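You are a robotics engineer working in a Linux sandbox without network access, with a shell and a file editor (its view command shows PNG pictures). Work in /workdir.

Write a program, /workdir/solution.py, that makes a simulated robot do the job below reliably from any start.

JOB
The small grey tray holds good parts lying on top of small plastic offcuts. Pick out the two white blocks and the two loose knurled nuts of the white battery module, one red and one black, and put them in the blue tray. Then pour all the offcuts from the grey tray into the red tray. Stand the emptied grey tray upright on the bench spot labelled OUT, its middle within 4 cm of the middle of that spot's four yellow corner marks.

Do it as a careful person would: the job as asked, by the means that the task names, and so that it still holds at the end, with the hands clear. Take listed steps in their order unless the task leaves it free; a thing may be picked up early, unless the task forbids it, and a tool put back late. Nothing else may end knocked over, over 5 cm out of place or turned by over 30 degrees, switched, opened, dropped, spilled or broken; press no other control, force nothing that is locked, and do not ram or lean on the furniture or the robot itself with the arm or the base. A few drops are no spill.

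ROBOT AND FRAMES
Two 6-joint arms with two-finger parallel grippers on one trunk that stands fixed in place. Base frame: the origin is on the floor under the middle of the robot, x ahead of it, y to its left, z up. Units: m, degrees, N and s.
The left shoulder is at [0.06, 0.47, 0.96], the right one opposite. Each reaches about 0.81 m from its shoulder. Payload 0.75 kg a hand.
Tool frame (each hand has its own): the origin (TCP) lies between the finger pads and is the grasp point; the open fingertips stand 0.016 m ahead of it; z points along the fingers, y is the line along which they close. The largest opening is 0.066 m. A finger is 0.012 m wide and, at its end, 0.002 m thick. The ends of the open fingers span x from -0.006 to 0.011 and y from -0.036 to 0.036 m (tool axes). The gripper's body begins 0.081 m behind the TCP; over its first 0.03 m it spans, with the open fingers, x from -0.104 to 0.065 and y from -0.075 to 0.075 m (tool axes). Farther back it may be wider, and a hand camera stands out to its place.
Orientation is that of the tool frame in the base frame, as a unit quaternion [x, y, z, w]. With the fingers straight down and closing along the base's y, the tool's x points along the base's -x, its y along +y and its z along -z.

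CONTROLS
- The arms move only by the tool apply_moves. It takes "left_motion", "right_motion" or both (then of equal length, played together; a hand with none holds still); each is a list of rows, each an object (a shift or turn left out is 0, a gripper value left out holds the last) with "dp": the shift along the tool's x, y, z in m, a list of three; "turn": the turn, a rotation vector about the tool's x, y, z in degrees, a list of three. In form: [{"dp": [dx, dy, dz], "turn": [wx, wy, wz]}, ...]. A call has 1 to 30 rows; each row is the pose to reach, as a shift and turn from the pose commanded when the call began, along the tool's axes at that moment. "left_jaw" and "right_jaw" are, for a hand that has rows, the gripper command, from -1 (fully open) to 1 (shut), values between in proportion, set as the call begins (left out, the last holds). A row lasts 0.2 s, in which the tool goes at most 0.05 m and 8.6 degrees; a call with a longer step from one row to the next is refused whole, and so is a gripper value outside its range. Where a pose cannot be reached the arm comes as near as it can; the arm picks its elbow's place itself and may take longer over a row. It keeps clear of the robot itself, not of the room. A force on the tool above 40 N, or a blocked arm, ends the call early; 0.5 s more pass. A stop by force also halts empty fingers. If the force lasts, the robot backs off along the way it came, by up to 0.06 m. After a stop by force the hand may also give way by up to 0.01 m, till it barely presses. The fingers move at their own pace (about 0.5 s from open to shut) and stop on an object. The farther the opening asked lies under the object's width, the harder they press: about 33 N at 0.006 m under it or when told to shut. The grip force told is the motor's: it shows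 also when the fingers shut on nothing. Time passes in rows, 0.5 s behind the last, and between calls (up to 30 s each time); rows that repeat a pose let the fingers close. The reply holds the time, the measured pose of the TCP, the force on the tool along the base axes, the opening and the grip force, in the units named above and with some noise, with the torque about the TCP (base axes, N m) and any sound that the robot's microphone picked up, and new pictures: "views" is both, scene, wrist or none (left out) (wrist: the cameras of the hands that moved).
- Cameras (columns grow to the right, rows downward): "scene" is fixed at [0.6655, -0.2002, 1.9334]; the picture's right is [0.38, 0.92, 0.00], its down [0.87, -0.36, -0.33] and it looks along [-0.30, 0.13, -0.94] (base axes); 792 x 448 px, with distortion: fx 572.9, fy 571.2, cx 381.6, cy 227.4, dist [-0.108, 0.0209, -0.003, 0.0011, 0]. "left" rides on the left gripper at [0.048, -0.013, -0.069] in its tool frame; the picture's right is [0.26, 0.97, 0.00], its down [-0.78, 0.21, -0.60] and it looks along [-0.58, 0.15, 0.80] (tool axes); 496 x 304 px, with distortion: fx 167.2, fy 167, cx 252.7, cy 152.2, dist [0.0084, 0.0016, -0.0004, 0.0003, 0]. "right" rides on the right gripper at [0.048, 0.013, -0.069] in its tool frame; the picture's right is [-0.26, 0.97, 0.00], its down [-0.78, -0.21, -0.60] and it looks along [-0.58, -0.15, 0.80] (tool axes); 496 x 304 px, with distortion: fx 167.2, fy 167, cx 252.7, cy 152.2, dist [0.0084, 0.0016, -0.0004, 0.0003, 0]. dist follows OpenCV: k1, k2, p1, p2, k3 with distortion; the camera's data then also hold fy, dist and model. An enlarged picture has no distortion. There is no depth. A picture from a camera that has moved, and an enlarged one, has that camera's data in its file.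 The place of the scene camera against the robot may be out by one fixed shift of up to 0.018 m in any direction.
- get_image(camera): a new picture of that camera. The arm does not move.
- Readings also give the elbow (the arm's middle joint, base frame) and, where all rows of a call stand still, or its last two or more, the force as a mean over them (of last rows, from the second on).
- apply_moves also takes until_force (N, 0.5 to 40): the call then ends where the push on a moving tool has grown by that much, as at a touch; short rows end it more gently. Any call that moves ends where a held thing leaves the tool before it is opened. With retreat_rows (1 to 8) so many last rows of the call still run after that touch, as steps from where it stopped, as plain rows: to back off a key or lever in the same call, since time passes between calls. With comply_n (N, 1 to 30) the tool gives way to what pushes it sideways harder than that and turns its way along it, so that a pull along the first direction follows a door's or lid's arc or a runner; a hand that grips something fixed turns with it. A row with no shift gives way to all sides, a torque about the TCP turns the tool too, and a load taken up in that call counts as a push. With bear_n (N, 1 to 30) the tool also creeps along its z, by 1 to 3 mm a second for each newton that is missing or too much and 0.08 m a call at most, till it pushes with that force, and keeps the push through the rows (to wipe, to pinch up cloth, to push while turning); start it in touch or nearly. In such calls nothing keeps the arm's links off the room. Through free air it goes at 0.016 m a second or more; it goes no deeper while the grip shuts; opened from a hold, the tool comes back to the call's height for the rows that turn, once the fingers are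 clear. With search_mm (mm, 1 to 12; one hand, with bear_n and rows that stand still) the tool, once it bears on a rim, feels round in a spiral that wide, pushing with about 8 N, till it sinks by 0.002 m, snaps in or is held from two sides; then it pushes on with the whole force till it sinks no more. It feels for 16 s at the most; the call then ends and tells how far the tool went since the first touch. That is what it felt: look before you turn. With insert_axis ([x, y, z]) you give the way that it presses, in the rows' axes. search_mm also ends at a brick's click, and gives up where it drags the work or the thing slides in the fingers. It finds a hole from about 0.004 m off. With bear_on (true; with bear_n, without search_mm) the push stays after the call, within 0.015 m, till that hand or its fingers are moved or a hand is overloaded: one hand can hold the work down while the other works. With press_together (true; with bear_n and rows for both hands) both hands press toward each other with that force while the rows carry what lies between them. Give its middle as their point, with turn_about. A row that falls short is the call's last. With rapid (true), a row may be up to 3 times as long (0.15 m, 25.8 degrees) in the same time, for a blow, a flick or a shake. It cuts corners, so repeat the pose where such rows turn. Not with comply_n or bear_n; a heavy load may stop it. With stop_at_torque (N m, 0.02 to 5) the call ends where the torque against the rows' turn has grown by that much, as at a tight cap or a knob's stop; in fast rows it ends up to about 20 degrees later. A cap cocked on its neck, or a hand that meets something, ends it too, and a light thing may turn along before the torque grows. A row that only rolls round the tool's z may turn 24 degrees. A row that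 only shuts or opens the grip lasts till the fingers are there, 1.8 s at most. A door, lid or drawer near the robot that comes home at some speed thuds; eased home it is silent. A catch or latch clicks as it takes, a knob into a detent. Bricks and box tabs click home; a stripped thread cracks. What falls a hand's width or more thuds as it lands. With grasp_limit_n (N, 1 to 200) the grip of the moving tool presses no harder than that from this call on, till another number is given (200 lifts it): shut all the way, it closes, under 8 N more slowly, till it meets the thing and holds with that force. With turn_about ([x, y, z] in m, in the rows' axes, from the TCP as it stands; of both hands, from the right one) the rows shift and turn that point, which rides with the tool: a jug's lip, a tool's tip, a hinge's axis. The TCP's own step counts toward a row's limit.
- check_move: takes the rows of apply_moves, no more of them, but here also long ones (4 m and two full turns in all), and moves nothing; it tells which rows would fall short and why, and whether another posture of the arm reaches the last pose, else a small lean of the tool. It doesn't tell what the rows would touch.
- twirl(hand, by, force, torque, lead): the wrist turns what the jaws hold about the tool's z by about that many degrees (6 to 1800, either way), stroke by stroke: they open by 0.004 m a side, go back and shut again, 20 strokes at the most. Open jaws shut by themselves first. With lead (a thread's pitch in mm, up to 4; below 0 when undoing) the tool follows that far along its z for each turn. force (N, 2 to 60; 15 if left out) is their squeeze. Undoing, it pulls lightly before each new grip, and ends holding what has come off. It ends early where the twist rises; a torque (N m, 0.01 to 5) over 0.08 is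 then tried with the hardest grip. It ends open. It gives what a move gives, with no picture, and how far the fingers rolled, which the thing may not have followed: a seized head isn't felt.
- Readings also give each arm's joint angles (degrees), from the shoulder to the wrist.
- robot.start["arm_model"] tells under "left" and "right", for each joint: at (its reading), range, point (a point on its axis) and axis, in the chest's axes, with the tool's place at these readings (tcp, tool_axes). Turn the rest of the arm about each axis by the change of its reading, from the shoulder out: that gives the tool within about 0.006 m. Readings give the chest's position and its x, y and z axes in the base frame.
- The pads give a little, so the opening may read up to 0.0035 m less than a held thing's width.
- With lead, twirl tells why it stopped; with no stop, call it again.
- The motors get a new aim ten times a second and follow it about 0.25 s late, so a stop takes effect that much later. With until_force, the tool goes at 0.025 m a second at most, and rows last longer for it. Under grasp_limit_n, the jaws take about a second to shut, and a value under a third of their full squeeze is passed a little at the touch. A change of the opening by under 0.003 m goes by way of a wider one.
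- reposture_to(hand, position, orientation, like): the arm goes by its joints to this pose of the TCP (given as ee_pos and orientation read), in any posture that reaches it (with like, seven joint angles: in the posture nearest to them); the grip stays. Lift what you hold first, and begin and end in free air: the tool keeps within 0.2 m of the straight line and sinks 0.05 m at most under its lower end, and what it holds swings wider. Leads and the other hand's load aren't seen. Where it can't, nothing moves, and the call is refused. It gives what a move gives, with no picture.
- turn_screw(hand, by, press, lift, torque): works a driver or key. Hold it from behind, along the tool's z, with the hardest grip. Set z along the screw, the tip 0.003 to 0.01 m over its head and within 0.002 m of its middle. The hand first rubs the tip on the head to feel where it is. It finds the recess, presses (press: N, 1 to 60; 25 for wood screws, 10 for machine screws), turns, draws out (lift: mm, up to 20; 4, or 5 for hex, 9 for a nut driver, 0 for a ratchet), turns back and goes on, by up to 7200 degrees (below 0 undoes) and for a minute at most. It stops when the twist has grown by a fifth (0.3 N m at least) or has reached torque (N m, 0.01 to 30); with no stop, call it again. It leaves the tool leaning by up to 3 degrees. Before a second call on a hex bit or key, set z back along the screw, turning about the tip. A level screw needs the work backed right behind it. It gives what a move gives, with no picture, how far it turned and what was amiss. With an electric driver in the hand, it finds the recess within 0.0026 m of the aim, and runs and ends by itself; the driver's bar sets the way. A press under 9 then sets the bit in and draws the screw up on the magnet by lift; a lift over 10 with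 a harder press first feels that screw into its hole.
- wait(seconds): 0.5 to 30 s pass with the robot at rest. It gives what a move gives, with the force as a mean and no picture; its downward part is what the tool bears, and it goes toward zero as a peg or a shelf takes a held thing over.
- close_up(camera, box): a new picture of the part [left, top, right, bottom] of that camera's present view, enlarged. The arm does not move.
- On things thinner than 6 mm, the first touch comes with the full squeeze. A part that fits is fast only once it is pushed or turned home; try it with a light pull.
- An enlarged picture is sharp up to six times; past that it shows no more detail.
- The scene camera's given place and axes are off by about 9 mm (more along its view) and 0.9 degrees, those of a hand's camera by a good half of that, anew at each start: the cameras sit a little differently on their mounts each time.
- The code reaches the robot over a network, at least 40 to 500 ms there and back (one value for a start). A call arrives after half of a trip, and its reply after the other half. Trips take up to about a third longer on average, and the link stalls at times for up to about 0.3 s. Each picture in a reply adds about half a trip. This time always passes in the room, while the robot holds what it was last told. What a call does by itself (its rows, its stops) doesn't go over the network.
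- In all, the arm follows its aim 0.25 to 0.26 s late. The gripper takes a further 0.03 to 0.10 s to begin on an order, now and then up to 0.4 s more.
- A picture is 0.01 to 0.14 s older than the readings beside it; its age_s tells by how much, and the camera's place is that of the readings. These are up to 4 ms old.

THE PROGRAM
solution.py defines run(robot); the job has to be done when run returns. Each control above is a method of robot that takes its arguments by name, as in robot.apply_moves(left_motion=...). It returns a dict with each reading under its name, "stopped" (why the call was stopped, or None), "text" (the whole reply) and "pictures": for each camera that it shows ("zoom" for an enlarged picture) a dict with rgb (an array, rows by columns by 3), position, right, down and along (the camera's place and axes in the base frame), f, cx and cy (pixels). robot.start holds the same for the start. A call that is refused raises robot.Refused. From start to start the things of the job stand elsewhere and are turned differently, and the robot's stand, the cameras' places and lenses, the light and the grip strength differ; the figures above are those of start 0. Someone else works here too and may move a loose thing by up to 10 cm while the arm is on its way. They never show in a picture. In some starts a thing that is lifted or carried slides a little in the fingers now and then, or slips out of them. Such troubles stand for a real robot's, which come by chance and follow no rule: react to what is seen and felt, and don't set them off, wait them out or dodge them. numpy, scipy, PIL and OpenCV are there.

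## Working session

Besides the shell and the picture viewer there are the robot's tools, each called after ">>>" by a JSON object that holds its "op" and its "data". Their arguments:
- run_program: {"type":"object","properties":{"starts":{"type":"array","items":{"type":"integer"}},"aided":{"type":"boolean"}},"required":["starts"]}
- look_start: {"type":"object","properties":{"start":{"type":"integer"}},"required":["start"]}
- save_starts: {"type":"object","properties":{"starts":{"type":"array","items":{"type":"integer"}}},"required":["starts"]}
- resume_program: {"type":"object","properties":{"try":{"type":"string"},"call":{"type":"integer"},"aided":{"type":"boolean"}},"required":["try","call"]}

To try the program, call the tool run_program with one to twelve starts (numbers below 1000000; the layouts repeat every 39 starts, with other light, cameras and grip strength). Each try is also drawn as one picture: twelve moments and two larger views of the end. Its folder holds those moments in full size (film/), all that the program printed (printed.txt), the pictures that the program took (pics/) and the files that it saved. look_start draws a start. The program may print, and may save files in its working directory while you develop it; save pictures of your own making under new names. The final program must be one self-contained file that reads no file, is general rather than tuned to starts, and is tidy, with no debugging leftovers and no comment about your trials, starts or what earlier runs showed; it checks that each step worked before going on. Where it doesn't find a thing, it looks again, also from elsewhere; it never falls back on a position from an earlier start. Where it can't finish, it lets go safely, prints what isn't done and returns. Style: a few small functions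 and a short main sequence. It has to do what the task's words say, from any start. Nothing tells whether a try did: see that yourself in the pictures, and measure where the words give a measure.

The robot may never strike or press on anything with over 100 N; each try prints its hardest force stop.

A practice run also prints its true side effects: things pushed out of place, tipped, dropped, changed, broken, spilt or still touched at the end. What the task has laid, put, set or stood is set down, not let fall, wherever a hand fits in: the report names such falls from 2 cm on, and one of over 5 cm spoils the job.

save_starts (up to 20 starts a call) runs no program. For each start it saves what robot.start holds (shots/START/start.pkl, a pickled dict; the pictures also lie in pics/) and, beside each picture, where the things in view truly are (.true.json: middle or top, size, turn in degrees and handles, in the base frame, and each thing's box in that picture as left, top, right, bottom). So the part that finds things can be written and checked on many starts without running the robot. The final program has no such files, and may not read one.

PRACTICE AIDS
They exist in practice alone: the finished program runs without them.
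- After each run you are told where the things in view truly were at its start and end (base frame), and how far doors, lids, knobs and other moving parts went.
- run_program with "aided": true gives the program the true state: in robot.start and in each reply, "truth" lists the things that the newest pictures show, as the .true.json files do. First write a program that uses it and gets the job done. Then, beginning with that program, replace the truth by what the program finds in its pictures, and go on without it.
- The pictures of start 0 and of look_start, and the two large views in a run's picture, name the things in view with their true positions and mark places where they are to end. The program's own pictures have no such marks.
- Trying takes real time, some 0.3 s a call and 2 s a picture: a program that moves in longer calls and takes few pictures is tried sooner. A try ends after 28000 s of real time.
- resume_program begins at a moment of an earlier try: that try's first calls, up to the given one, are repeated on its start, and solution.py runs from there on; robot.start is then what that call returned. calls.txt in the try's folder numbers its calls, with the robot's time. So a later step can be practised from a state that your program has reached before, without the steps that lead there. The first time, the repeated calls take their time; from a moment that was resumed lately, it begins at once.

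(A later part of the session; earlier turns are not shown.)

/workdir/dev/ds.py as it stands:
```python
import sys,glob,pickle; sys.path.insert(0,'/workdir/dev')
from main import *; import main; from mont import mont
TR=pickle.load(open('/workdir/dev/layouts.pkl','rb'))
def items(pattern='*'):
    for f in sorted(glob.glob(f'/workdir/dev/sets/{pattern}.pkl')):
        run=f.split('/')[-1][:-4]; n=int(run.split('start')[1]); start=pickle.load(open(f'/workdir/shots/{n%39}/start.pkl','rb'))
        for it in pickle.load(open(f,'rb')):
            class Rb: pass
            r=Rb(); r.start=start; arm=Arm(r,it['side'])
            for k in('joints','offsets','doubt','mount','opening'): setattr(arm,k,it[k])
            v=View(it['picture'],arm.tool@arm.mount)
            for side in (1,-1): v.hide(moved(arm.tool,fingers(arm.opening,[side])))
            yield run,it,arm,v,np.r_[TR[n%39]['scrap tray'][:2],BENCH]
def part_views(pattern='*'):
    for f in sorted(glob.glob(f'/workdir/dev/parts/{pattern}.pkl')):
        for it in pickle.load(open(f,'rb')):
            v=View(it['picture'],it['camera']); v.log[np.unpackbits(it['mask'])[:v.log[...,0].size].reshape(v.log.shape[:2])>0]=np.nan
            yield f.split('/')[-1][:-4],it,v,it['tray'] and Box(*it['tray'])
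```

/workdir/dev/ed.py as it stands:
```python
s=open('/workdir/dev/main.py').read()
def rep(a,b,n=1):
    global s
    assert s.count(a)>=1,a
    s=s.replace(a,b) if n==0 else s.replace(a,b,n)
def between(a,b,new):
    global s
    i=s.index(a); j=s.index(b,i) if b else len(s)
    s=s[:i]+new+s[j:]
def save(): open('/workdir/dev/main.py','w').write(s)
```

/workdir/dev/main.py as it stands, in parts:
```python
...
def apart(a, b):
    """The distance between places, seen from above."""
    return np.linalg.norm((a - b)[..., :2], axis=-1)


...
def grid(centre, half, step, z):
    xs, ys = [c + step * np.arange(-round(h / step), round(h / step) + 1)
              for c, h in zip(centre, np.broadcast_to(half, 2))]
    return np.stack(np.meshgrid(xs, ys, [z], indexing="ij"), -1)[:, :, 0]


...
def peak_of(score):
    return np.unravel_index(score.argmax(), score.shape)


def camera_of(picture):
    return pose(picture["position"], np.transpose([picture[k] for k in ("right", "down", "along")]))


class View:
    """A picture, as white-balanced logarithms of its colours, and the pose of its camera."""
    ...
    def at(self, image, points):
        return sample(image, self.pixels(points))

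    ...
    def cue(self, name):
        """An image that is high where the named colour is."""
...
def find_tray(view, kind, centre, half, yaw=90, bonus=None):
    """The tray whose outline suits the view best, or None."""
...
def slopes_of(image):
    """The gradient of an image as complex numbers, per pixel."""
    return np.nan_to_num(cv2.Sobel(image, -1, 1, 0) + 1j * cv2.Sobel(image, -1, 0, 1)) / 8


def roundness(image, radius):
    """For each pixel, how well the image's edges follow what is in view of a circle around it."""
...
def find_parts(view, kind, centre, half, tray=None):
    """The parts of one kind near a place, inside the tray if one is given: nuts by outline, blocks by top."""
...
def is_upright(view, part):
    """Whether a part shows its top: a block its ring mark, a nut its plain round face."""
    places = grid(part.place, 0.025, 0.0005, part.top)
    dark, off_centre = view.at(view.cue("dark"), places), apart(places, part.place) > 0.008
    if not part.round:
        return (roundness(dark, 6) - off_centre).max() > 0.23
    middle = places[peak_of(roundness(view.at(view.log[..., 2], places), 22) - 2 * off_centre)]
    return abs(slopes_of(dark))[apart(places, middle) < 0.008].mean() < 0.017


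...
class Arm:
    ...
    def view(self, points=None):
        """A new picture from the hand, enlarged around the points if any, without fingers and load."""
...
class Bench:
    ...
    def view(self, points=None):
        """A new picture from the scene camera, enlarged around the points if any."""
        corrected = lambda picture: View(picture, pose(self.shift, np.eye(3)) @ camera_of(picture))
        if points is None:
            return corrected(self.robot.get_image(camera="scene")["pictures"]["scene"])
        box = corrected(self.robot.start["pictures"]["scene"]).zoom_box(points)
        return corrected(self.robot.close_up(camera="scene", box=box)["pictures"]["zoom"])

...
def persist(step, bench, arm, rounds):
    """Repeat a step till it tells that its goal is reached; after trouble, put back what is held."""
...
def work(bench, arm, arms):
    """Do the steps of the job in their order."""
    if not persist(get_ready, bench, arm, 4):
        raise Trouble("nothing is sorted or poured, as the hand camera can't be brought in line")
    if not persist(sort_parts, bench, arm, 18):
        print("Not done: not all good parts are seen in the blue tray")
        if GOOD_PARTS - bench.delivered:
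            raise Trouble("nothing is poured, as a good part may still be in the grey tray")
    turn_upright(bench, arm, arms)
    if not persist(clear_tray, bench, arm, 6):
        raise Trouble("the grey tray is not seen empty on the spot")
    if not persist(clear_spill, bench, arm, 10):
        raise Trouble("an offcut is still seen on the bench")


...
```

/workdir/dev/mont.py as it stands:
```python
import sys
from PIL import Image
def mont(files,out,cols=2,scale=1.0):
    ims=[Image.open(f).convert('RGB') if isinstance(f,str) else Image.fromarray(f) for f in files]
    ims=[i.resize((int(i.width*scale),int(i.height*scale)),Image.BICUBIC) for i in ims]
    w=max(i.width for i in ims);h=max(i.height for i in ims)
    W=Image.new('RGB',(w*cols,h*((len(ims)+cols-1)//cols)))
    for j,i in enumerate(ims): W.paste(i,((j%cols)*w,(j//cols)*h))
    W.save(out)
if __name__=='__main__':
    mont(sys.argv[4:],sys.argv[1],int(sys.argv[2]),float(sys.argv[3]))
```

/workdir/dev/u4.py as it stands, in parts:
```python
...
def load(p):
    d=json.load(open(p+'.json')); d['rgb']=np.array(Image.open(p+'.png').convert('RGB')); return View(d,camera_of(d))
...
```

```bash
cd /workdir; sed -n '/KNOCKED/,$p' runs/049_start4/log.txt | cut -c1-170; ls runs/049_start4/pics | tail -12; cat dev/show.py
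```

```text
KNOCKED
#129 185s move [ 423.2    6.9 1056.4] h-45 t30 err [ 0.8  1.7 -1.3] [-0.5  0.3 -0.2] F[-14  18 -10] w65.9 
#130 185s fit_tray blue[ 499.4 -100.6]45 off [ 0.1 -0.6  1.1 -1.5 -0.8  0.3] 
#131 185s fit_tray blue[ 500.3 -100.8]45 off [ 0.1 -0.6  1.1 -1.5 -1.   0.3] 
#131 185s find_parts block[538.9 -42.3]-50 block[ 424.2 -106.9]-56 
#131 185s find_parts red nut[473.4 -85.7]-90 
#131 185s find_parts black nut[ 489.  -179.7]-90 
#131 185s is_upright TIPPED black nut[ 489.  -179.7]-90 
#132 189s move [ 405.5  -24.6 1066.7] h-1 t30 err [ 0.8 -0.5 -0.5] [0.1 0.2 0. ] F[-14  24 -12] w65.9 
#133 189s fit_tray blue[ 499.9 -103.9]45 off [ 0.1 -0.5  1.2 -1.5 -1.   0.3] 
#134 189s fit_tray blue[ 500.8 -104. ]45 off [ 0.1 -0.5  1.2 -1.5 -1.1  0.3] 
#134 189s find_parts block[ 424.6 -111. ]-58 block[540.  -45.6]-49 
#134 189s find_parts red nut[474.2 -86.6]0 
#134 189s find_parts black nut[ 489.  -178.1]-90 
#134 189s is_upright TIPPED black nut[ 489.  -178.1]-90 
#136 196s move [ 445.3   10.  1063.3] h-94 t30 err [-1.4  0.2  1. ] [-0.5 -0.2 -0.1] F[ 20 -24  10] w65.9 
#137 196s fit_tray blue[ 500.8 -101.4]45 off [ 0.1 -0.4  1.2 -1.6 -1.   0.3] 
#138 196s fit_tray blue[ 501.1 -101.9]45 off [ 0.1 -0.5  1.2 -1.6 -0.9  0.2] 
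#138 196s find_parts block[ 425.9 -107.2]-57 block[539.3 -42.9]-49 
#138 196s find_parts red nut[472.4 -87.3]-45 
#138 196s find_parts black nut[ 484.3 -180.3]85 
#140 204s move [ 250.  620. 1150.] h38 t0 err [-1.2 -2.1  1.8] [ 0.1 -0.7  0.6] F[ -7  -7 -13] w65.9 
156_left.json
156_left.png
157_zoom.json
157_zoom.png
160_left.json
160_left.png
161_zoom.json
161_zoom.png
164_left.json
164_left.png
165_zoom.json
165_zoom.png
"""show.py cols scale run:call,call ..."""
import sys,pickle; sys.path.insert(0,'/workdir/dev')
from mont import mont
ims=[]
for a in sys.argv[3:]:
    run,ids=a.split(':'); L=pickle.load(open(f'/workdir/runs/{run}/log.pkl','rb'))[1]
    ims+=[list(L[int(i)-1][2]['pictures'].values())[0]['rgb'] for i in ids.split(',')]
mont(ims,'/workdir/dev/a.png',int(sys.argv[1]),float(sys.argv[2]))
```

```bash
cd /workdir; python3 dev/show.py 3 1.3 049_start4:131,134,138
```

```text
(no output)
```

View /workdir/dev/a.png

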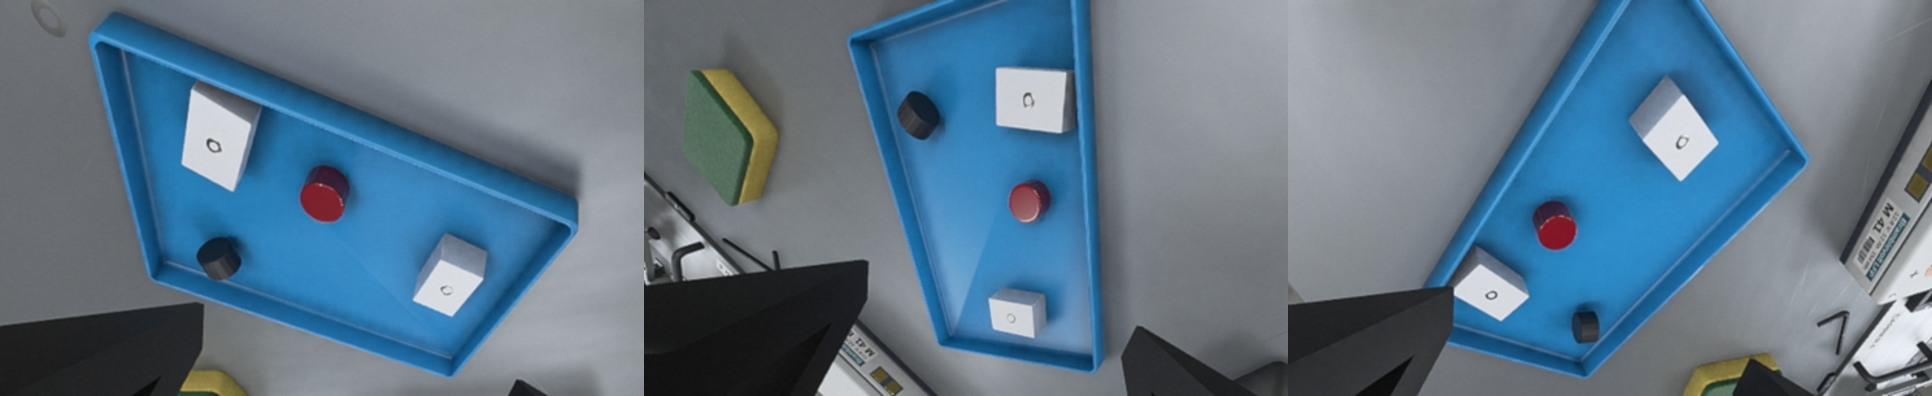

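```bash
cd /workdir/dev; cat ds2.py; echo ----; cat u11.py; echo ----; cat u10.py | head -50
```

```text
import sys,glob,pickle; sys.path.insert(0,'/workdir/dev')
from main import *; import main
def tipped_views(pattern='04[6-9]*'):
    for f in sorted(glob.glob(f'/workdir/runs/{pattern}/views.pkl')):
        for n,it in enumerate(pickle.load(open(f,'rb'))):
            v=View(it['picture'],it['camera']); v.log[np.unpackbits(it['mask'])[:v.log[...,0].size].reshape(v.log.shape[:2])>0]=np.nan
            T=it['truth']; nuts=[t for t in T if t['name'][0]=='k']
            for t in T:
                t['cls']=90*round(t.get('tilt',0)/90); t['end']=t['place'][2]>0.90
                t['kind']='block'
                if t['name'][0]=='k':
                    pl=grid(t['place'],0.005,0.001,t['place'][2]); r=np.nanmean(v.at(v.cue('red'),pl))
                    t['kind']='hidden' if np.isnan(r) else 'red nut' if r>0.25 else 'black nut'
            yield f.split('/')[-2],n,it,v,Box(*it['tray']),T
----
from ds import *
import warnings; warnings.simplefilter('ignore')
O=[o for o in pickle.load(open('t53.pkl','rb')) if not (o['run'] in('035_start141','030_start67') and o['tilt']==0)]+pickle.load(open('u10.pkl','rb')); c=np.hypot(*np.mgrid[-50:51,-50:51])
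for o in O:
    if o['k']=='block': continue
    d=-o['img'].max(2); o['cls']=90*round(o['tilt']/90)
    r=roundness(o['img'][...,2],22)-2*(c>16); i,j=peak_of(r); o['roundb']=r.max()
    s=slopes_of(d); o['rough']=abs(s)[i-10:i+11,j-10:j+11].mean()*100; o['rough13']=abs(s)[i-13:i+14,j-13:j+14].mean()*100
    w=np.hypot(*(np.mgrid[:101,:101]-np.array([i,j])[:,None,None])); o['disc16']=abs(s)[w<16].mean()*100; o['disc18']=abs(s)[w<18].mean()*100
for k in ('red nut','black nut'):
    for cls in(0,90,180):
        S=[o for o in O if o['k']==k and o['cls']==cls]
        print(k,cls,len(S),*[(f,np.round(np.percentile([o[f] for o in S],(90,98,100) if (cls==0)!=(f=='roundb') else (0,2,10)),2).tolist()) for f in('roundb','rough','rough13','disc16','disc18')])
----
from ds2 import *
import warnings; warnings.simplefilter('ignore')
O=[]; PH=[]
for run,n,it,v,tray,T in tipped_views():
    for k in GOOD_PARTS:
        for p in find_parts(v,k,tray.place,0.6*tray.size[0],tray):
            c=[t for t in T if t['kind']==k and apart(p.place,t['place'])<0.025]
            pl=grid(p.place,0.025,0.0005,p.top)
            if c:
                eye=v.camera[:3,3]; O.append(dict(run=run,k=k,tilt=c[0]['cls'],img=v.at(v.log,pl),arm=it['arm'],obl=np.degrees(np.arctan2(apart(eye,p.place),eye[2]-p.top))))
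            elif k!='red nut': PH.append(v.at(v.log,grid(p.place,0.05,0.0007,0.89))); print(run,n,k,[(t['kind'],t['cls']) for t in T if apart(p.place,t['place'])<0.03])
pickle.dump(O,open('u10.pkl','wb'))
cv2.imwrite('a.png',np.nan_to_num(np.exp(np.hstack(PH))-8).clip(0,255).astype('u1')[...,::-1])
```

```bash
cd /workdir/dev; cat >> u11.py <<'E'
print()
for k in ('red nut','black nut'):
    for cls in(0,90,180):
        S=[o for o in O if o['k']==k and o['cls']==cls]
        print(k,cls,len(S),'smooth',sum(o['disc16']<1.7 for o in S),[(t,sum(o['disc16']<1.7 and o['roundb']>t for o in S)) for t in (0.3,0.4,0.45,0.5,0.55,0.6)])
E
python3 u11.py; cat > u12.py <<'E'
import sys,pickle; sys.path.insert(0,'/workdir/dev')
from main import *
st,L=pickle.load(open('/workdir/runs/049_start4/log.pkl','rb'))
print(L[137][0],L[137][2].keys(), len(L[137]))
E
python3 u12.py
```

```text
red nut 0 294 ('roundb', [0.49, 0.62, 0.74]) ('rough', [0.57, 0.92, 5.57]) ('rough13', [1.05, 1.43, 5.35]) ('disc16', [1.03, 1.48, 5.32]) ('disc18', [1.85, 2.52, 5.27])
red nut 90 159 ('roundb', [0.74, 0.82, 0.83]) ('rough', [1.19, 1.73, 2.32]) ('rough13', [1.84, 2.37, 2.68]) ('disc16', [1.87, 2.28, 2.62]) ('disc18', [2.36, 2.43, 2.69])
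red nut 180 64 ('roundb', [0.95, 0.97, 0.97]) ('rough', [5.34, 5.62, 6.39]) ('rough13', [4.09, 4.19, 4.76]) ('disc16', [3.82, 3.99, 4.42]) ('disc18', [3.23, 3.6, 3.83])
black nut 0 209 ('roundb', [0.61, 0.7, 0.75]) ('rough', [0.83, 1.0, 1.2]) ('rough13', [0.87, 1.0, 1.24]) ('disc16', [0.86, 1.0, 1.23]) ('disc18', [0.99, 1.15, 1.27])
black nut 90 139 ('roundb', [0.7, 0.76, 0.79]) ('rough', [1.67, 1.97, 2.07]) ('rough13', [2.04, 2.09, 2.43]) ('disc16', [1.96, 2.04, 2.41]) ('disc18', [2.28, 2.39, 2.57])
black nut 180 53 ('roundb', [0.94, 0.95, 0.95]) ('rough', [6.84, 6.9, 8.29]) ('rough13', [4.62, 4.84, 5.51]) ('disc16', [4.27, 4.53, 5.06]) ('disc18', [3.77, 3.95, 4.43])

red nut 0 294 smooth 289 [(0.3, np.int64(289)), (0.4, np.int64(289)), (0.45, np.int64(289)), (0.5, np.int64(289)), (0.55, np.int64(287)), (0.6, np.int64(287))]
red nut 90 159 smooth 0 [(0.3, np.int64(0)), (0.4, np.int64(0)), (0.45, np.int64(0)), (0.5, np.int64(0)), (0.55, np.int64(0)), (0.6, np.int64(0))]
red nut 180 64 smooth 0 [(0.3, np.int64(0)), (0.4, np.int64(0)), (0.45, np.int64(0)), (0.5, np.int64(0)), (0.55, np.int64(0)), (0.6, np.int64(0))]
black nut 0 209 smooth 209 [(0.3, np.int64(209)), (0.4, np.int64(209)), (0.45, np.int64(209)), (0.5, np.int64(209)), (0.55, np.int64(209)), (0.6, np.int64(209))]
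black nut 90 139 smooth 0 [(0.3, np.int64(0)), (0.4, np.int64(0)), (0.45, np.int64(0)), (0.5, np.int64(0)), (0.55, np.int64(0)), (0.6, np.int64(0))]
black nut 180 53 smooth 0 [(0.3, np.int64(0)), (0.4, np.int64(0)), (0.45, np.int64(0)), (0.5, np.int64(0)), (0.55, np.int64(0)), (0.6, np.int64(0))]
close_up dict_keys(['stopped', 'text', '2.08 times; it has an f, cx and cy of its own', 'truth', 'pictures']) 3
```

```bash
cd /workdir/dev; cat > u12.py <<'E'
import sys,pickle; sys.path.insert(0,'/workdir/dev')
from main import *
st,L=pickle.load(open('/workdir/runs/049_start4/log.pkl','rb'))
for n in (131,134,138):
    p=L[n-1][2]['pictures']['zoom']; v=View(p,camera_of(p))
    t=find_tray(v,'blue',np.array([0.5,-0.1]),0.05,45)
    for part in find_parts(v,'black nut',t.place,0.13,t):
        places = grid(part.place, 0.025, 0.0005, part.top)
        dark, off = v.at(v.cue("dark"), places), apart(places, part.place) > 0.008
        r=roundness(v.at(v.log[..., 2], places), 22) - 2 * off
        print(n,part.place,r.max(),abs(slopes_of(dark))[apart(places, places[peak_of(r)]) < 0.008].mean())
E
python3 u12.py
```

```text
131 [ 0.49661768 -0.17744325  0.884     ] 0.49507784843444824 0.02700789
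134 [ 0.50113965 -0.173       0.884     ] 0.5117350816726685 0.024009347
138 [ 0.3966647  -0.11229874  0.884     ] 0.2484249621629715 0.0042003263
138 [ 0.48877266 -0.17303975  0.884     ] 0.5057497620582581 0.018068392
```

```bash
cd /workdir/dev; python3 - <<'E'
from ed import *
rep('''    middle = places[peak_of(roundness(view.at(view.log[..., 2], places), 22) - 2 * off_centre)]
    return abs(slopes_of(dark))[apart(places, middle) < 0.008].mean() < 0.017
''','''    face = roundness(view.at(view.log[..., 2], places), 22) - 2 * off_centre
    ribs = abs(slopes_of(dark))[apart(places, places[peak_of(face)]) < 0.008]
    return face.max() > 0.55 and ribs.mean() < 0.016
''')
save()
E
cat >> u11.py <<'E'
print()
for k in ('red nut','black nut'):
    for cls in(0,90,180):
        S=[o for o in O if o['k']==k and o['cls']==cls]
        print(k,cls,len(S),sum(o['disc16']<1.6 and o['roundb']>0.55 for o in S))
print([(o['run'],round(o['disc16'],2),round(o['roundb'],2)) for o in O if o['k']=='red nut' and o['cls']==0 and not(o['disc16']<1.6 and o['roundb']>0.55)])
E
python3 u11.py | tail -7; cd ..; cat dev/x2.py; cat dev/x5.py
```

```text
red nut 0 294 287
red nut 90 159 0
red nut 180 64 0
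black nut 0 209 209
black nut 90 139 0
black nut 180 53 0
[('015_start47', np.float32(1.24), np.float64(0.54)), ('015_start47', np.float32(0.99), np.float64(0.52)), ('019_start50', np.float32(5.22), np.float64(0.49)), ('019_start50', np.float32(5.32), np.float64(0.5)), ('046_start11', np.float32(1.98), np.float64(0.77)), ('046_start11', np.float32(2.36), np.float64(0.72)), ('046_start11', np.float32(2.13), np.float64(0.78))]

_take0 = take
_rng = [None]
_slips = Counter()
def take(bench, arm, part, plan):
    _take0(bench, arm, part, plan)
    if _rng[0] is None: _rng[0] = np.random.default_rng(int(bench.robot.start['pictures']['scene']['rgb'].sum()) + SEED)
    g = _rng[0]
    if _slips[part.kind] < (2 if part.kind == 'black nut' else 1) and g.random() < (0.85 if part.kind == 'black nut' else 0.5):
        _slips[part.kind] += 1
        way = g.uniform(0.15, 0.75) * (bench.trays['blue'].place - part.place) * (1, 1, 0) if g.random() < 0.25 else 0
        t = arm.tool
        t = pose(t[:3, 3] + way + np.r_[g.normal(0, 0.005, 2), g.uniform(0, 0.015)], turn(t[:3, 1], g.uniform(-15, 15)) @ t[:3, :3])
        try: travel(bench, arm, t)
        except Trouble: pass
        print('drop', part.kind, 'carry' if np.any(way) else 'lift')
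        arm.grip(0.04); arm.grip(0)

# pour beside the red tray
_pp0 = pour_path
_home = []
_pour0 = pour
def pour(bench, arm):
    _home.append(arm.held.place + np.r_[np.random.default_rng(int(bench.robot.start['pictures']['scene']['rgb'].sum())).uniform(-0.03, 0.03, 2), 0])
    try: _pour0(bench, arm)
    finally: _home.clear()
def pour_path(bench, hold, target, *a):
    return _pp0(bench, hold, _home[0] if _home else target, *a)
_wrap(Bench, 'look_for_spill', lambda r, b: ' '.join(str(p[:2] * 1e3) for p in r))
_wrap(G, 'plan_discard', lambda r, *a: _tl(r))
```

```bash
cd /workdir; (cat dev/main.py dev/tail.py; echo "SEED=2"; cat dev/x6b.py) > solution.py; python3 -c "import ast;ast.parse(open('solution.py').read())"
```

```text
(no output)
```

>>> {"op": "run_program", "data": {"starts": [4,15], "aided": true}}

```text
start 4: the program ran to its end; ended at 174 s after 122 calls; force stops 0; side effects: none; picture: runs/050_start4/film.png
truly, at the start (base frame, m): spacer block middle [0.47, 0.116, 0.9], turned 90.0 degrees; busbar tray top [0.507, -0.096, 0.884], turned 47.0 degrees; spacer block middle [0.47, 0.185, 0.898], turned 89.0 degrees; knurled terminal nut middle [0.486, 0.148, 0.894], turned 89.0 degrees; knurled terminal nut middle [0.454, 0.149, 0.894], turned 92.0 degrees; scrap tray middle [0.47, 0.15, 0.9], turned 90.0 degrees; reject tray middle [0.424, 0.398, 0.9], turned -73.0 degrees; plastic offcut middle [0.485, 0.125, 0.887], turned 90.0 degrees; plastic offcut middle [0.485, 0.17, 0.887], turned 110.0 degrees; plastic offcut middle [0.455, 0.125, 0.887], turned 130.0 degrees; plastic offcut middle [0.455, 0.17, 0.887], turned 150.0 degrees; outfeed spot top [0.69, 0.18, 0.88], turned 90.0 degrees
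truly, at the end (base frame, m): spacer block middle [0.546, -0.041, 0.894], turned 142.0 degrees; busbar tray top [0.508, -0.095, 0.884], turned 47.0 degrees; spacer block middle [0.514, -0.067, 0.893], turned 132.0 degrees; knurled terminal nut middle [0.468, -0.084, 0.891], turned 46.0 degrees; knurled terminal nut middle [0.472, -0.148, 0.891], turned -81.0 degrees; scrap tray middle [0.47, 0.151, 0.9], turned 90.0 degrees; reject tray middle [0.424, 0.398, 0.9], turned -73.0 degrees; plastic offcut middle [0.484, 0.128, 0.887], turned 86.0 degrees; plastic offcut middle [0.484, 0.165, 0.887], turned 110.0 degrees; plastic offcut middle [0.454, 0.119, 0.887], turned 140.0 degrees; plastic offcut middle [0.454, 0.171, 0.887], turned 151.0 degrees; outfeed spot top [0.69, 0.18, 0.88], turned 90.0 degrees
truly, parts that move: test button slides from 0 (shut) to 3 (open) mm: -0 at the start, -0 to -0 on the way, -0 at the end; probe switch turns from 0 (shut) to 90 (open) degrees: 0 at the start, 0 to 0 on the way, 0 at the end
setup the black nut is not where it was seen
knocked black nut 2  call 116
tumbles 0
Not done: test ends
calls 122 clock 174.0

start 15: the program ran to its end; ended at 349 s after 211 calls; force stops 0; side effects: none; picture: runs/050_start15/film.png
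truly, at the start (base frame, m): spacer block middle [0.47, 0.116, 0.9], turned 90.0 degrees; busbar tray top [0.45, -0.133, 0.884], turned 96.0 degrees; spacer block middle [0.47, 0.185, 0.898], turned 89.0 degrees; knurled terminal nut middle [0.486, 0.148, 0.894], turned 89.0 degrees; knurled terminal nut middle [0.454, 0.149, 0.894], turned 92.0 degrees; scrap tray middle [0.47, 0.15, 0.9], turned 90.0 degrees; reject tray middle [0.433, 0.423, 0.9], turned -63.0 degrees; plastic offcut middle [0.485, 0.125, 0.887], turned 90.0 degrees; plastic offcut middle [0.485, 0.17, 0.887], turned 110.0 degrees; plastic offcut middle [0.455, 0.125, 0.887], turned 130.0 degrees; plastic offcut middle [0.455, 0.17, 0.887], turned 150.0 degrees; outfeed spot top [0.69, 0.18, 0.88], turned 90.0 degrees; knurled terminal nut middle [0.654, 0.45, 0.946], turned -87.0 degrees
truly, at the end (base frame, m): spacer block middle [0.471, -0.088, 0.894], turned 126.0 degrees; busbar tray top [0.45, -0.133, 0.884], turned 96.0 degrees; spacer block middle [0.438, -0.127, 0.893], turned 121.0 degrees; knurled terminal nut middle [0.417, -0.082, 0.891], turned 40.0 degrees; knurled terminal nut middle [0.459, -0.199, 0.891], turned -134.0 degrees; scrap tray middle [0.47, 0.151, 0.9], turned 90.0 degrees; reject tray middle [0.433, 0.423, 0.9], turned -63.0 degrees; plastic offcut middle [0.485, 0.123, 0.887], turned 89.0 degrees; plastic offcut middle [0.484, 0.166, 0.887], turned 110.0 degrees; plastic offcut middle [0.455, 0.119, 0.887], turned 133.0 degrees; plastic offcut middle [0.455, 0.169, 0.887], turned 150.0 degrees; outfeed spot top [0.69, 0.18, 0.88], turned 90.0 degrees; knurled terminal nut middle [0.646, 0.59, 0.946], turned -87.0 degrees
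truly, parts that move: test button slides from 0 (shut) to 3 (open) mm: -0 at the start, -0 to -0 on the way, -0 at the end; probe switch turns from 0 (shut) to 90 (open) degrees: 0 at the start, 0 to 0 on the way, 0 at the end; reset button slides from 0 (shut) to 3 (open) mm: -0 at the start, -0 to -0 on the way, -0 at the end
knocked black nut 2  call 133
tumbles 2
Not done: test ends
calls 211 clock 348.5
```

```bash
cd /workdir; (cat dev/main.py dev/tail.py; echo "SEED=7"; cat dev/x2.py) > solution.py; python3 -c "import ast;ast.parse(open('solution.py').read())"
```

```text
(no output)
```

>>> {"op": "run_program", "data": {"starts": [1,7,13,21,30,34], "aided": true}}

```text
start 1: the program ran to its end; ended at 439 s after 306 calls; force stops 0; side effects: none; picture: runs/051_start1/film.png
truly, at the start (base frame, m): spacer block middle [0.42, 0.066, 0.9], turned 90.0 degrees; busbar tray top [0.439, -0.156, 0.884], turned 168.0 degrees; spacer block middle [0.42, 0.135, 0.898], turned 89.0 degrees; knurled terminal nut middle [0.436, 0.098, 0.894], turned 89.0 degrees; knurled terminal nut middle [0.404, 0.099, 0.894], turned 92.0 degrees; scrap tray middle [0.42, 0.1, 0.9], turned 90.0 degrees; reject tray middle [0.423, 0.409, 0.9], turned 91.0 degrees; plastic offcut middle [0.435, 0.075, 0.887], turned 90.0 degrees; plastic offcut middle [0.435, 0.12, 0.887], turned 110.0 degrees; plastic offcut middle [0.405, 0.075, 0.887], turned 130.0 degrees; plastic offcut middle [0.405, 0.12, 0.887], turned 150.0 degrees; outfeed spot top [0.64, 0.13, 0.88], turned 90.0 degrees; sponge middle [0.6, -0.375, 0.896]; knurled terminal nut middle [0.604, 0.4, 0.946], turned -87.0 degrees; busbar tray middle [0.439, -0.156, 0.89], turned 168.0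 degrees
truly, at the end (base frame, m): spacer block middle [0.404, -0.181, 0.894], turned -151.0 degrees; busbar tray top [0.439, -0.157, 0.884], turned 168.0 degrees; spacer block middle [0.449, -0.113, 0.893], turned 123.0 degrees; knurled terminal nut middle [0.486, -0.187, 0.891], turned -39.0 degrees; knurled terminal nut middle [0.375, -0.102, 0.891], turned -2.0 degrees; scrap tray middle [0.638, 0.135, 0.9], turned 91.0 degrees; reject tray middle [0.423, 0.409, 0.9], turned 91.0 degrees; plastic offcut middle [0.36, 0.509, 0.887], turned -79.0 degrees; plastic offcut middle [0.394, 0.512, 0.891], turned 19.0 degrees; plastic offcut middle [0.419, 0.398, 0.887], turned -9.0 degrees; plastic offcut middle [0.423, 0.46, 0.887], turned 164.0 degrees; outfeed spot top [0.64, 0.13, 0.88], turned 90.0 degrees; knurled terminal nut middle [0.596, 0.54, 0.946], turned -87.0 degrees; battery module middle [0.6, 0.47, 0.913], turned -87.0 degrees
truly, parts that move: test button slides from 0 (shut) to 3 (open) mm: -0 at the start, -0 to -0 on the way, -0 at the end; probe switch turns from 0 (shut) to 90 (open) degrees: 0 at the start, 0 to 0 on the way, 0 at the end; emergency stop button slides from 0 (shut) to 8 (open) mm: 0 at the start, 0 to 0 on the way, 0 at the end; tester power switch turns from 0 (shut) to 90 (open) degrees: 90 at the start, 90 to 90 on the way, 90 at the end; right clamp arm turns from 0 (shut) to 85 (open) degrees: 0 at the start, 0 to 0 on the way, 0 at the end; test range dial turns from 0 (shut) to 90 (open) degrees: 0 at the start, 0 to 0 on the way, 0 at the end
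drop block lift
Setback: the block has slipped out
drop red nut lift
Setback: the red nut has slipped out
Setback: the fingers have not closed on the red nut
drop black nut lift
Setback: the black nut has slipped out
drop black nut lift
Setback: the black nut has slipped out
calls 306 clock 439.0

start 7: the program ran to its end; ended at 432 s after 278 calls; force stops 0; side effects: none; picture: runs/051_start7/film.png
truly, at the start (base frame, m): spacer block middle [0.42, -0.234, 0.9], turned 90.0 degrees; busbar tray top [0.392, -0.408, 0.884], turned -3.0 degrees; spacer block middle [0.42, -0.165, 0.898], turned 89.0 degrees; knurled terminal nut middle [0.436, -0.202, 0.894], turned 89.0 degrees; knurled terminal nut middle [0.404, -0.201, 0.894], turned 92.0 degrees; scrap tray middle [0.42, -0.2, 0.9], turned 90.0 degrees; reject tray middle [0.414, 0.176, 0.9], turned -81.0 degrees; plastic offcut middle [0.435, -0.225, 0.887], turned 90.0 degrees; plastic offcut middle [0.435, -0.18, 0.887], turned 110.0 degrees; plastic offcut middle [0.405, -0.225, 0.887], turned 130.0 degrees; plastic offcut middle [0.405, -0.18, 0.887], turned 150.0 degrees; outfeed spot top [0.64, -0.17, 0.88], turned 90.0 degrees; busbar tray middle [0.392, -0.408, 0.89], turned -3.0 degrees; marker pen middle [0.549, 0.65, 0.889], turned 92.0 degrees; knurled terminal nut middle [0.596, 0.24, 0.946], turned -87.0 degrees
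truly, at the end (base frame, m): spacer block middle [0.462, -0.379, 0.894], turned 16.0 degrees; busbar tray top [0.392, -0.408, 0.884], turned -3.0 degrees; spacer block middle [0.416, -0.383, 0.893], turned 15.0 degrees; knurled terminal nut middle [0.369, -0.396, 0.891], turned 105.0 degrees; knurled terminal nut middle [0.326, -0.443, 0.891], turned 152.0 degrees; scrap tray middle [0.645, -0.164, 0.9], turned 91.0 degrees; reject tray middle [0.414, 0.176, 0.9], turned -81.0 degrees; plastic offcut middle [0.42, 0.151, 0.887], turned -26.0 degrees; plastic offcut middle [0.42, 0.112, 0.887], turned 148.0 degrees; plastic offcut middle [0.421, 0.246, 0.891], turned 62.0 degrees; plastic offcut middle [0.412, 0.196, 0.887], turned 18.0 degrees; outfeed spot top [0.64, -0.17, 0.88], turned 90.0 degrees; busbar tray middle [0.392, -0.408, 0.89], turned -3.0 degrees; marker pen middle [0.549, 0.65, 0.889], turned 92.0 degrees; sponge middle [0.6, -0.675, 0.896]
truly, parts that move: test button slides from 0 (shut) to 3 (open) mm: -0 at the start, -0 to -0 on the way, -0 at the end; emergency stop button slides from 0 (shut) to 8 (open) mm: 0 at the start, 0 to 0 on the way, 0 at the end; probe switch turns from 0 (shut) to 90 (open) degrees: 0 at the start, 0 to 0 on the way, 0 at the end; test range dial turns from 0 (shut) to 90 (open) degrees: 0 at the start, 0 to 0 on the way, 0 at the end; right clamp arm turns from 0 (shut) to 85 (open) degrees: 0 at the start, 0 to 0 on the way, 0 at the end
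drop red nut lift
Setback: the red nut has slipped out
drop black nut lift
Setback: the black nut has slipped out
drop black nut lift
Setback: the black nut has slipped out
Setback: the black nut is not where it was seen
Setback: the black nut is not where it was seen
Setback: the black nut is not where it was seen
Setback: the black nut is not where it was seen
Setback: the fingers have not closed on the black nut
calls 278 clock 431.9

start 13: the program ran to its end; ended at 366 s after 269 calls; force stops 0; side effects: none; picture: runs/051_start13/film.png
truly, at the start (base frame, m): spacer block middle [0.42, 0.066, 0.9], turned 90.0 degrees; busbar tray top [0.386, -0.188, 0.884], turned -163.0 degrees; spacer block middle [0.42, 0.135, 0.898], turned 89.0 degrees; knurled terminal nut middle [0.436, 0.098, 0.894], turned 89.0 degrees; knurled terminal nut middle [0.404, 0.099, 0.894], turned 92.0 degrees; scrap tray middle [0.42, 0.1, 0.9], turned 90.0 degrees; reject tray middle [0.412, 0.331, 0.9], turned -77.0 degrees; plastic offcut middle [0.435, 0.075, 0.887], turned 90.0 degrees; plastic offcut middle [0.435, 0.12, 0.887], turned 110.0 degrees; plastic offcut middle [0.405, 0.075, 0.887], turned 130.0 degrees; plastic offcut middle [0.405, 0.12, 0.887], turned 150.0 degrees; outfeed spot top [0.64, 0.13, 0.88], turned 90.0 degrees; busbar tray middle [0.386, -0.188, 0.89], turned -163.0 degrees; sponge middle [0.6, -0.375, 0.896]; knurled terminal nut middle [0.604, 0.4, 0.946], turned -87.0 degrees
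truly, at the end (base frame, m): spacer block middle [0.339, -0.234, 0.894], turned 29.0 degrees; busbar tray top [0.386, -0.187, 0.884], turned -164.0 degrees; spacer block middle [0.436, -0.126, 0.893], turned 121.0 degrees; knurled terminal nut middle [0.4, -0.153, 0.891], turned 40.0 degrees; knurled terminal nut middle [0.328, -0.182, 0.891], turned 126.0 degrees; scrap tray middle [0.645, 0.135, 0.9], turned 80.0 degrees; reject tray middle [0.412, 0.331, 0.9], turned -77.0 degrees; plastic offcut middle [0.468, 0.34, 0.887], turned 21.0 degrees; plastic offcut middle [0.459, 0.414, 0.887], turned -118.0 degrees; plastic offcut middle [0.42, 0.461, 0.891], turned -153.0 degrees; plastic offcut middle [0.371, 0.403, 0.887], turned -69.0 degrees; outfeed spot top [0.64, 0.13, 0.88], turned 90.0 degrees; knurled terminal nut middle [0.596, 0.54, 0.946], turned -87.0 degrees
truly, parts that move: test button slides from 0 (shut) to 3 (open) mm: -0 at the start, -0 to -0 on the way, -0 at the end; probe switch turns from 0 (shut) to 90 (open) degrees: 0 at the start, 0 to 0 on the way, 0 at the end; test range dial turns from 0 (shut) to 90 (open) degrees: 0 at the start, 0 to 0 on the way, 0 at the end; right clamp arm turns from 0 (shut) to 85 (open) degrees: 0 at the start, 0 to 0 on the way, 0 at the end
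drop block lift
Setback: the block has slipped out
drop black nut carry
Setback: the black nut has slipped out
drop black nut lift
Setback: the black nut has slipped out
Setback: a part lay too close to the walls to be grasped
calls 269 clock 366.0

start 21: the program ran to its end; ended at 531 s after 337 calls; force stops 0; side effects: none; picture: runs/051_start21/film.png
truly, at the start (base frame, m): spacer block middle [0.47, 0.116, 0.9], turned 90.0 degrees; busbar tray top [0.43, -0.185, 0.884], turned 133.0 degrees; spacer block middle [0.47, 0.185, 0.898], turned 89.0 degrees; knurled terminal nut middle [0.486, 0.148, 0.894], turned 89.0 degrees; knurled terminal nut middle [0.454, 0.149, 0.894], turned 92.0 degrees; scrap tray middle [0.47, 0.15, 0.9], turned 90.0 degrees; reject tray middle [0.437, 0.415, 0.9], turned 63.0 degrees; plastic offcut middle [0.485, 0.125, 0.887], turned 90.0 degrees; plastic offcut middle [0.485, 0.17, 0.887], turned 110.0 degrees; outfeed spot top [0.69, 0.18, 0.88], turned 90.0 degrees; busbar tray middle [0.43, -0.185, 0.89], turned 133.0 degrees
truly, at the end (base frame, m): spacer block middle [0.413, -0.173, 0.894], turned 119.0 degrees; busbar tray top [0.43, -0.185, 0.884], turned 133.0 degrees; spacer block middle [0.437, -0.137, 0.893], turned 120.0 degrees; knurled terminal nut middle [0.439, -0.244, 0.891], turned -48.0 degrees; knurled terminal nut middle [0.373, -0.151, 0.891], turned 65.0 degrees; scrap tray middle [0.682, 0.187, 0.9], turned 92.0 degrees; reject tray middle [0.437, 0.415, 0.9], turned 63.0 degrees; plastic offcut middle [0.427, 0.294, 0.887], turned 8.0 degrees; plastic offcut middle [0.452, 0.39, 0.887], turned 178.0 degrees; plastic offcut middle [0.364, 0.325, 0.887], turned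 152.0 degrees; plastic offcut middle [0.372, 0.309, 0.891], turned 61.0 degrees; outfeed spot top [0.69, 0.18, 0.88], turned 90.0 degrees
truly, parts that move: test button slides from 0 (shut) to 3 (open) mm: -0 at the start, -0 to -0 on the way, -0 at the end; probe switch turns from 0 (shut) to 90 (open) degrees: 0 at the start, 0 to 0 on the way, 0 at the end; emergency stop button slides from 0 (shut) to 8 (open) mm: 0 at the start, 0 to 0 on the way, 0 at the end; test range dial turns from 0 (shut) to 90 (open) degrees: 0 at the start, 0 to 0 on the way, 0 at the end
drop block lift
Setback: the block has slipped out
drop red nut carry
Setback: the red nut has slipped out
drop black nut lift
Setback: the black nut has slipped out
Setback: a part lay too close to the walls to be grasped
Setback: a part lay too close to the walls to be grasped
Setback: the fingers have not closed on the red nut
Setback: the fingers have not closed on the red nut
Setback: a part lay too close to the walls to be grasped
Setback: the red nut is not where it was seen
Setback: the red nut is not where it was seen
calls 337 clock 530.6

start 30: the program ran to its end; ended at 422 s after 299 calls; force stops 0; side effects: none; picture: runs/051_start30/film.png
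truly, at the start (base frame, m): spacer block middle [0.42, 0.066, 0.9], turned 90.0 degrees; busbar tray top [0.385, -0.223, 0.884], turned -51.0 degrees; spacer block middle [0.42, 0.135, 0.898], turned 89.0 degrees; knurled terminal nut middle [0.436, 0.098, 0.894], turned 89.0 degrees; knurled terminal nut middle [0.404, 0.099, 0.894], turned 92.0 degrees; scrap tray middle [0.42, 0.1, 0.9], turned 90.0 degrees; reject tray middle [0.401, 0.469, 0.9], turned -82.0 degrees; plastic offcut middle [0.435, 0.075, 0.887], turned 90.0 degrees; plastic offcut middle [0.435, 0.12, 0.887], turned 110.0 degrees; plastic offcut middle [0.405, 0.075, 0.887], turned 130.0 degrees; plastic offcut middle [0.405, 0.12, 0.887], turned 150.0 degrees; outfeed spot top [0.64, 0.13, 0.88], turned 90.0 degrees; busbar tray middle [0.385, -0.223, 0.89], turned -51.0 degrees; sponge middle [0.6, -0.375, 0.896]; knurled terminal nut middle [0.604, 0.4, 0.946], turned -87.0 degrees
truly, at the end (base frame, m): spacer block middle [0.4, -0.183, 0.894], turned 114.0 degrees; busbar tray top [0.385, -0.223, 0.884], turned -51.0 degrees; spacer block middle [0.356, -0.231, 0.893], turned -152.0 degrees; knurled terminal nut middle [0.379, -0.149, 0.891], turned 20.0 degrees; knurled terminal nut middle [0.339, -0.159, 0.891], turned 38.0 degrees; scrap tray middle [0.643, 0.128, 0.9], turned 91.0 degrees; reject tray middle [0.401, 0.469, 0.9], turned -82.0 degrees; plastic offcut middle [0.38, 0.42, 0.887], turned -165.0 degrees; plastic offcut middle [0.439, 0.472, 0.887], turned 62.0 degrees; plastic offcut middle [0.384, 0.448, 0.887], turned -166.0 degrees; plastic offcut middle [0.344, 0.365, 0.891], turned 105.0 degrees; outfeed spot top [0.64, 0.13, 0.88], turned 90.0 degrees; knurled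 terminal nut middle [0.596, 0.54, 0.946], turned -87.0 degrees
truly, parts that move: test button slides from 0 (shut) to 3 (open) mm: -0 at the start, -0 to -0 on the way, -0 at the end; probe switch turns from 0 (shut) to 90 (open) degrees: 0 at the start, 0 to 0 on the way, 0 at the end; test range dial turns from 0 (shut) to 90 (open) degrees: 0 at the start, 0 to 0 on the way, 0 at the end
drop block lift
Setback: the block has slipped out
drop black nut lift
Setback: the black nut has slipped out
drop black nut lift
Setback: the black nut has slipped out
calls 299 clock 421.8

start 34: the program ran to its end; ended at 318 s after 232 calls; force stops 0; side effects: none; picture: runs/051_start34/film.png
truly, at the start (base frame, m): spacer block middle [0.42, 0.066, 0.9], turned 90.0 degrees; busbar tray top [0.439, -0.128, 0.884], turned -112.0 degrees; spacer block middle [0.42, 0.135, 0.898], turned 89.0 degrees; knurled terminal nut middle [0.436, 0.098, 0.894], turned 89.0 degrees; knurled terminal nut middle [0.404, 0.099, 0.894], turned 92.0 degrees; scrap tray middle [0.42, 0.1, 0.9], turned 90.0 degrees; reject tray middle [0.398, 0.447, 0.9], turned 118.0 degrees; plastic offcut middle [0.435, 0.075, 0.887], turned 90.0 degrees; plastic offcut middle [0.435, 0.12, 0.887], turned 110.0 degrees; plastic offcut middle [0.405, 0.075, 0.887], turned 130.0 degrees; plastic offcut middle [0.405, 0.12, 0.887], turned 150.0 degrees; outfeed spot top [0.64, 0.13, 0.88], turned 90.0 degrees; sponge middle [0.6, -0.375, 0.896]; knurled terminal nut middle [0.604, 0.4, 0.946], turned -87.0 degrees
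truly, at the end (base frame, m): spacer block middle [0.487, -0.075, 0.894], turned 139.0 degrees; busbar tray top [0.439, -0.128, 0.884], turned -112.0 degrees; spacer block middle [0.389, -0.174, 0.893], turned 32.0 degrees; knurled terminal nut middle [0.404, -0.12, 0.891], turned 34.0 degrees; knurled terminal nut middle [0.436, -0.047, 0.891], turned 41.0 degrees; scrap tray middle [0.653, 0.133, 0.9], turned 90.0 degrees; reject tray middle [0.398, 0.447, 0.9], turned 118.0 degrees; plastic offcut middle [0.436, 0.368, 0.887], turned -151.0 degrees; plastic offcut middle [0.498, 0.406, 0.887], turned -49.0 degrees; plastic offcut middle [0.372, 0.361, 0.895], turned -165.0 degrees; plastic offcut middle [0.466, 0.353, 0.887], turned 25.0 degrees; outfeed spot top [0.64, 0.13, 0.88], turned 90.0 degrees; knurled terminal nut middle [0.596, 0.54, 0.946], turned -87.0 degrees
truly, parts that move: test button slides from 0 (shut) to 3 (open) mm: -0 at the start, -0 to -0 on the way, -0 at the end; probe switch turns from 0 (shut) to 90 (open) degrees: 0 at the start, 0 to 0 on the way, 0 at the end; test range dial turns from 0 (shut) to 90 (open) degrees: 0 at the start, 0 to 0 on the way, 0 at the end; emergency stop button slides from 0 (shut) to 8 (open) mm: 0 at the start, 0 to 0 on the way, 0 at the end
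drop block carry
Setback: the block has slipped out
calls 232 clock 317.9
```

```bash
cd /workdir/dev; python3 - <<'E'
from ed import *
rep('persist(sort_parts, bench, arm, 18)','persist(sort_parts, bench, arm, 24)')
save()
E
cd ..; cat dev/main.py dev/tail.py dev/x5.py > solution.py; python3 -c "import ast;ast.parse(open('solution.py').read())"
```

```text
(no output)
```

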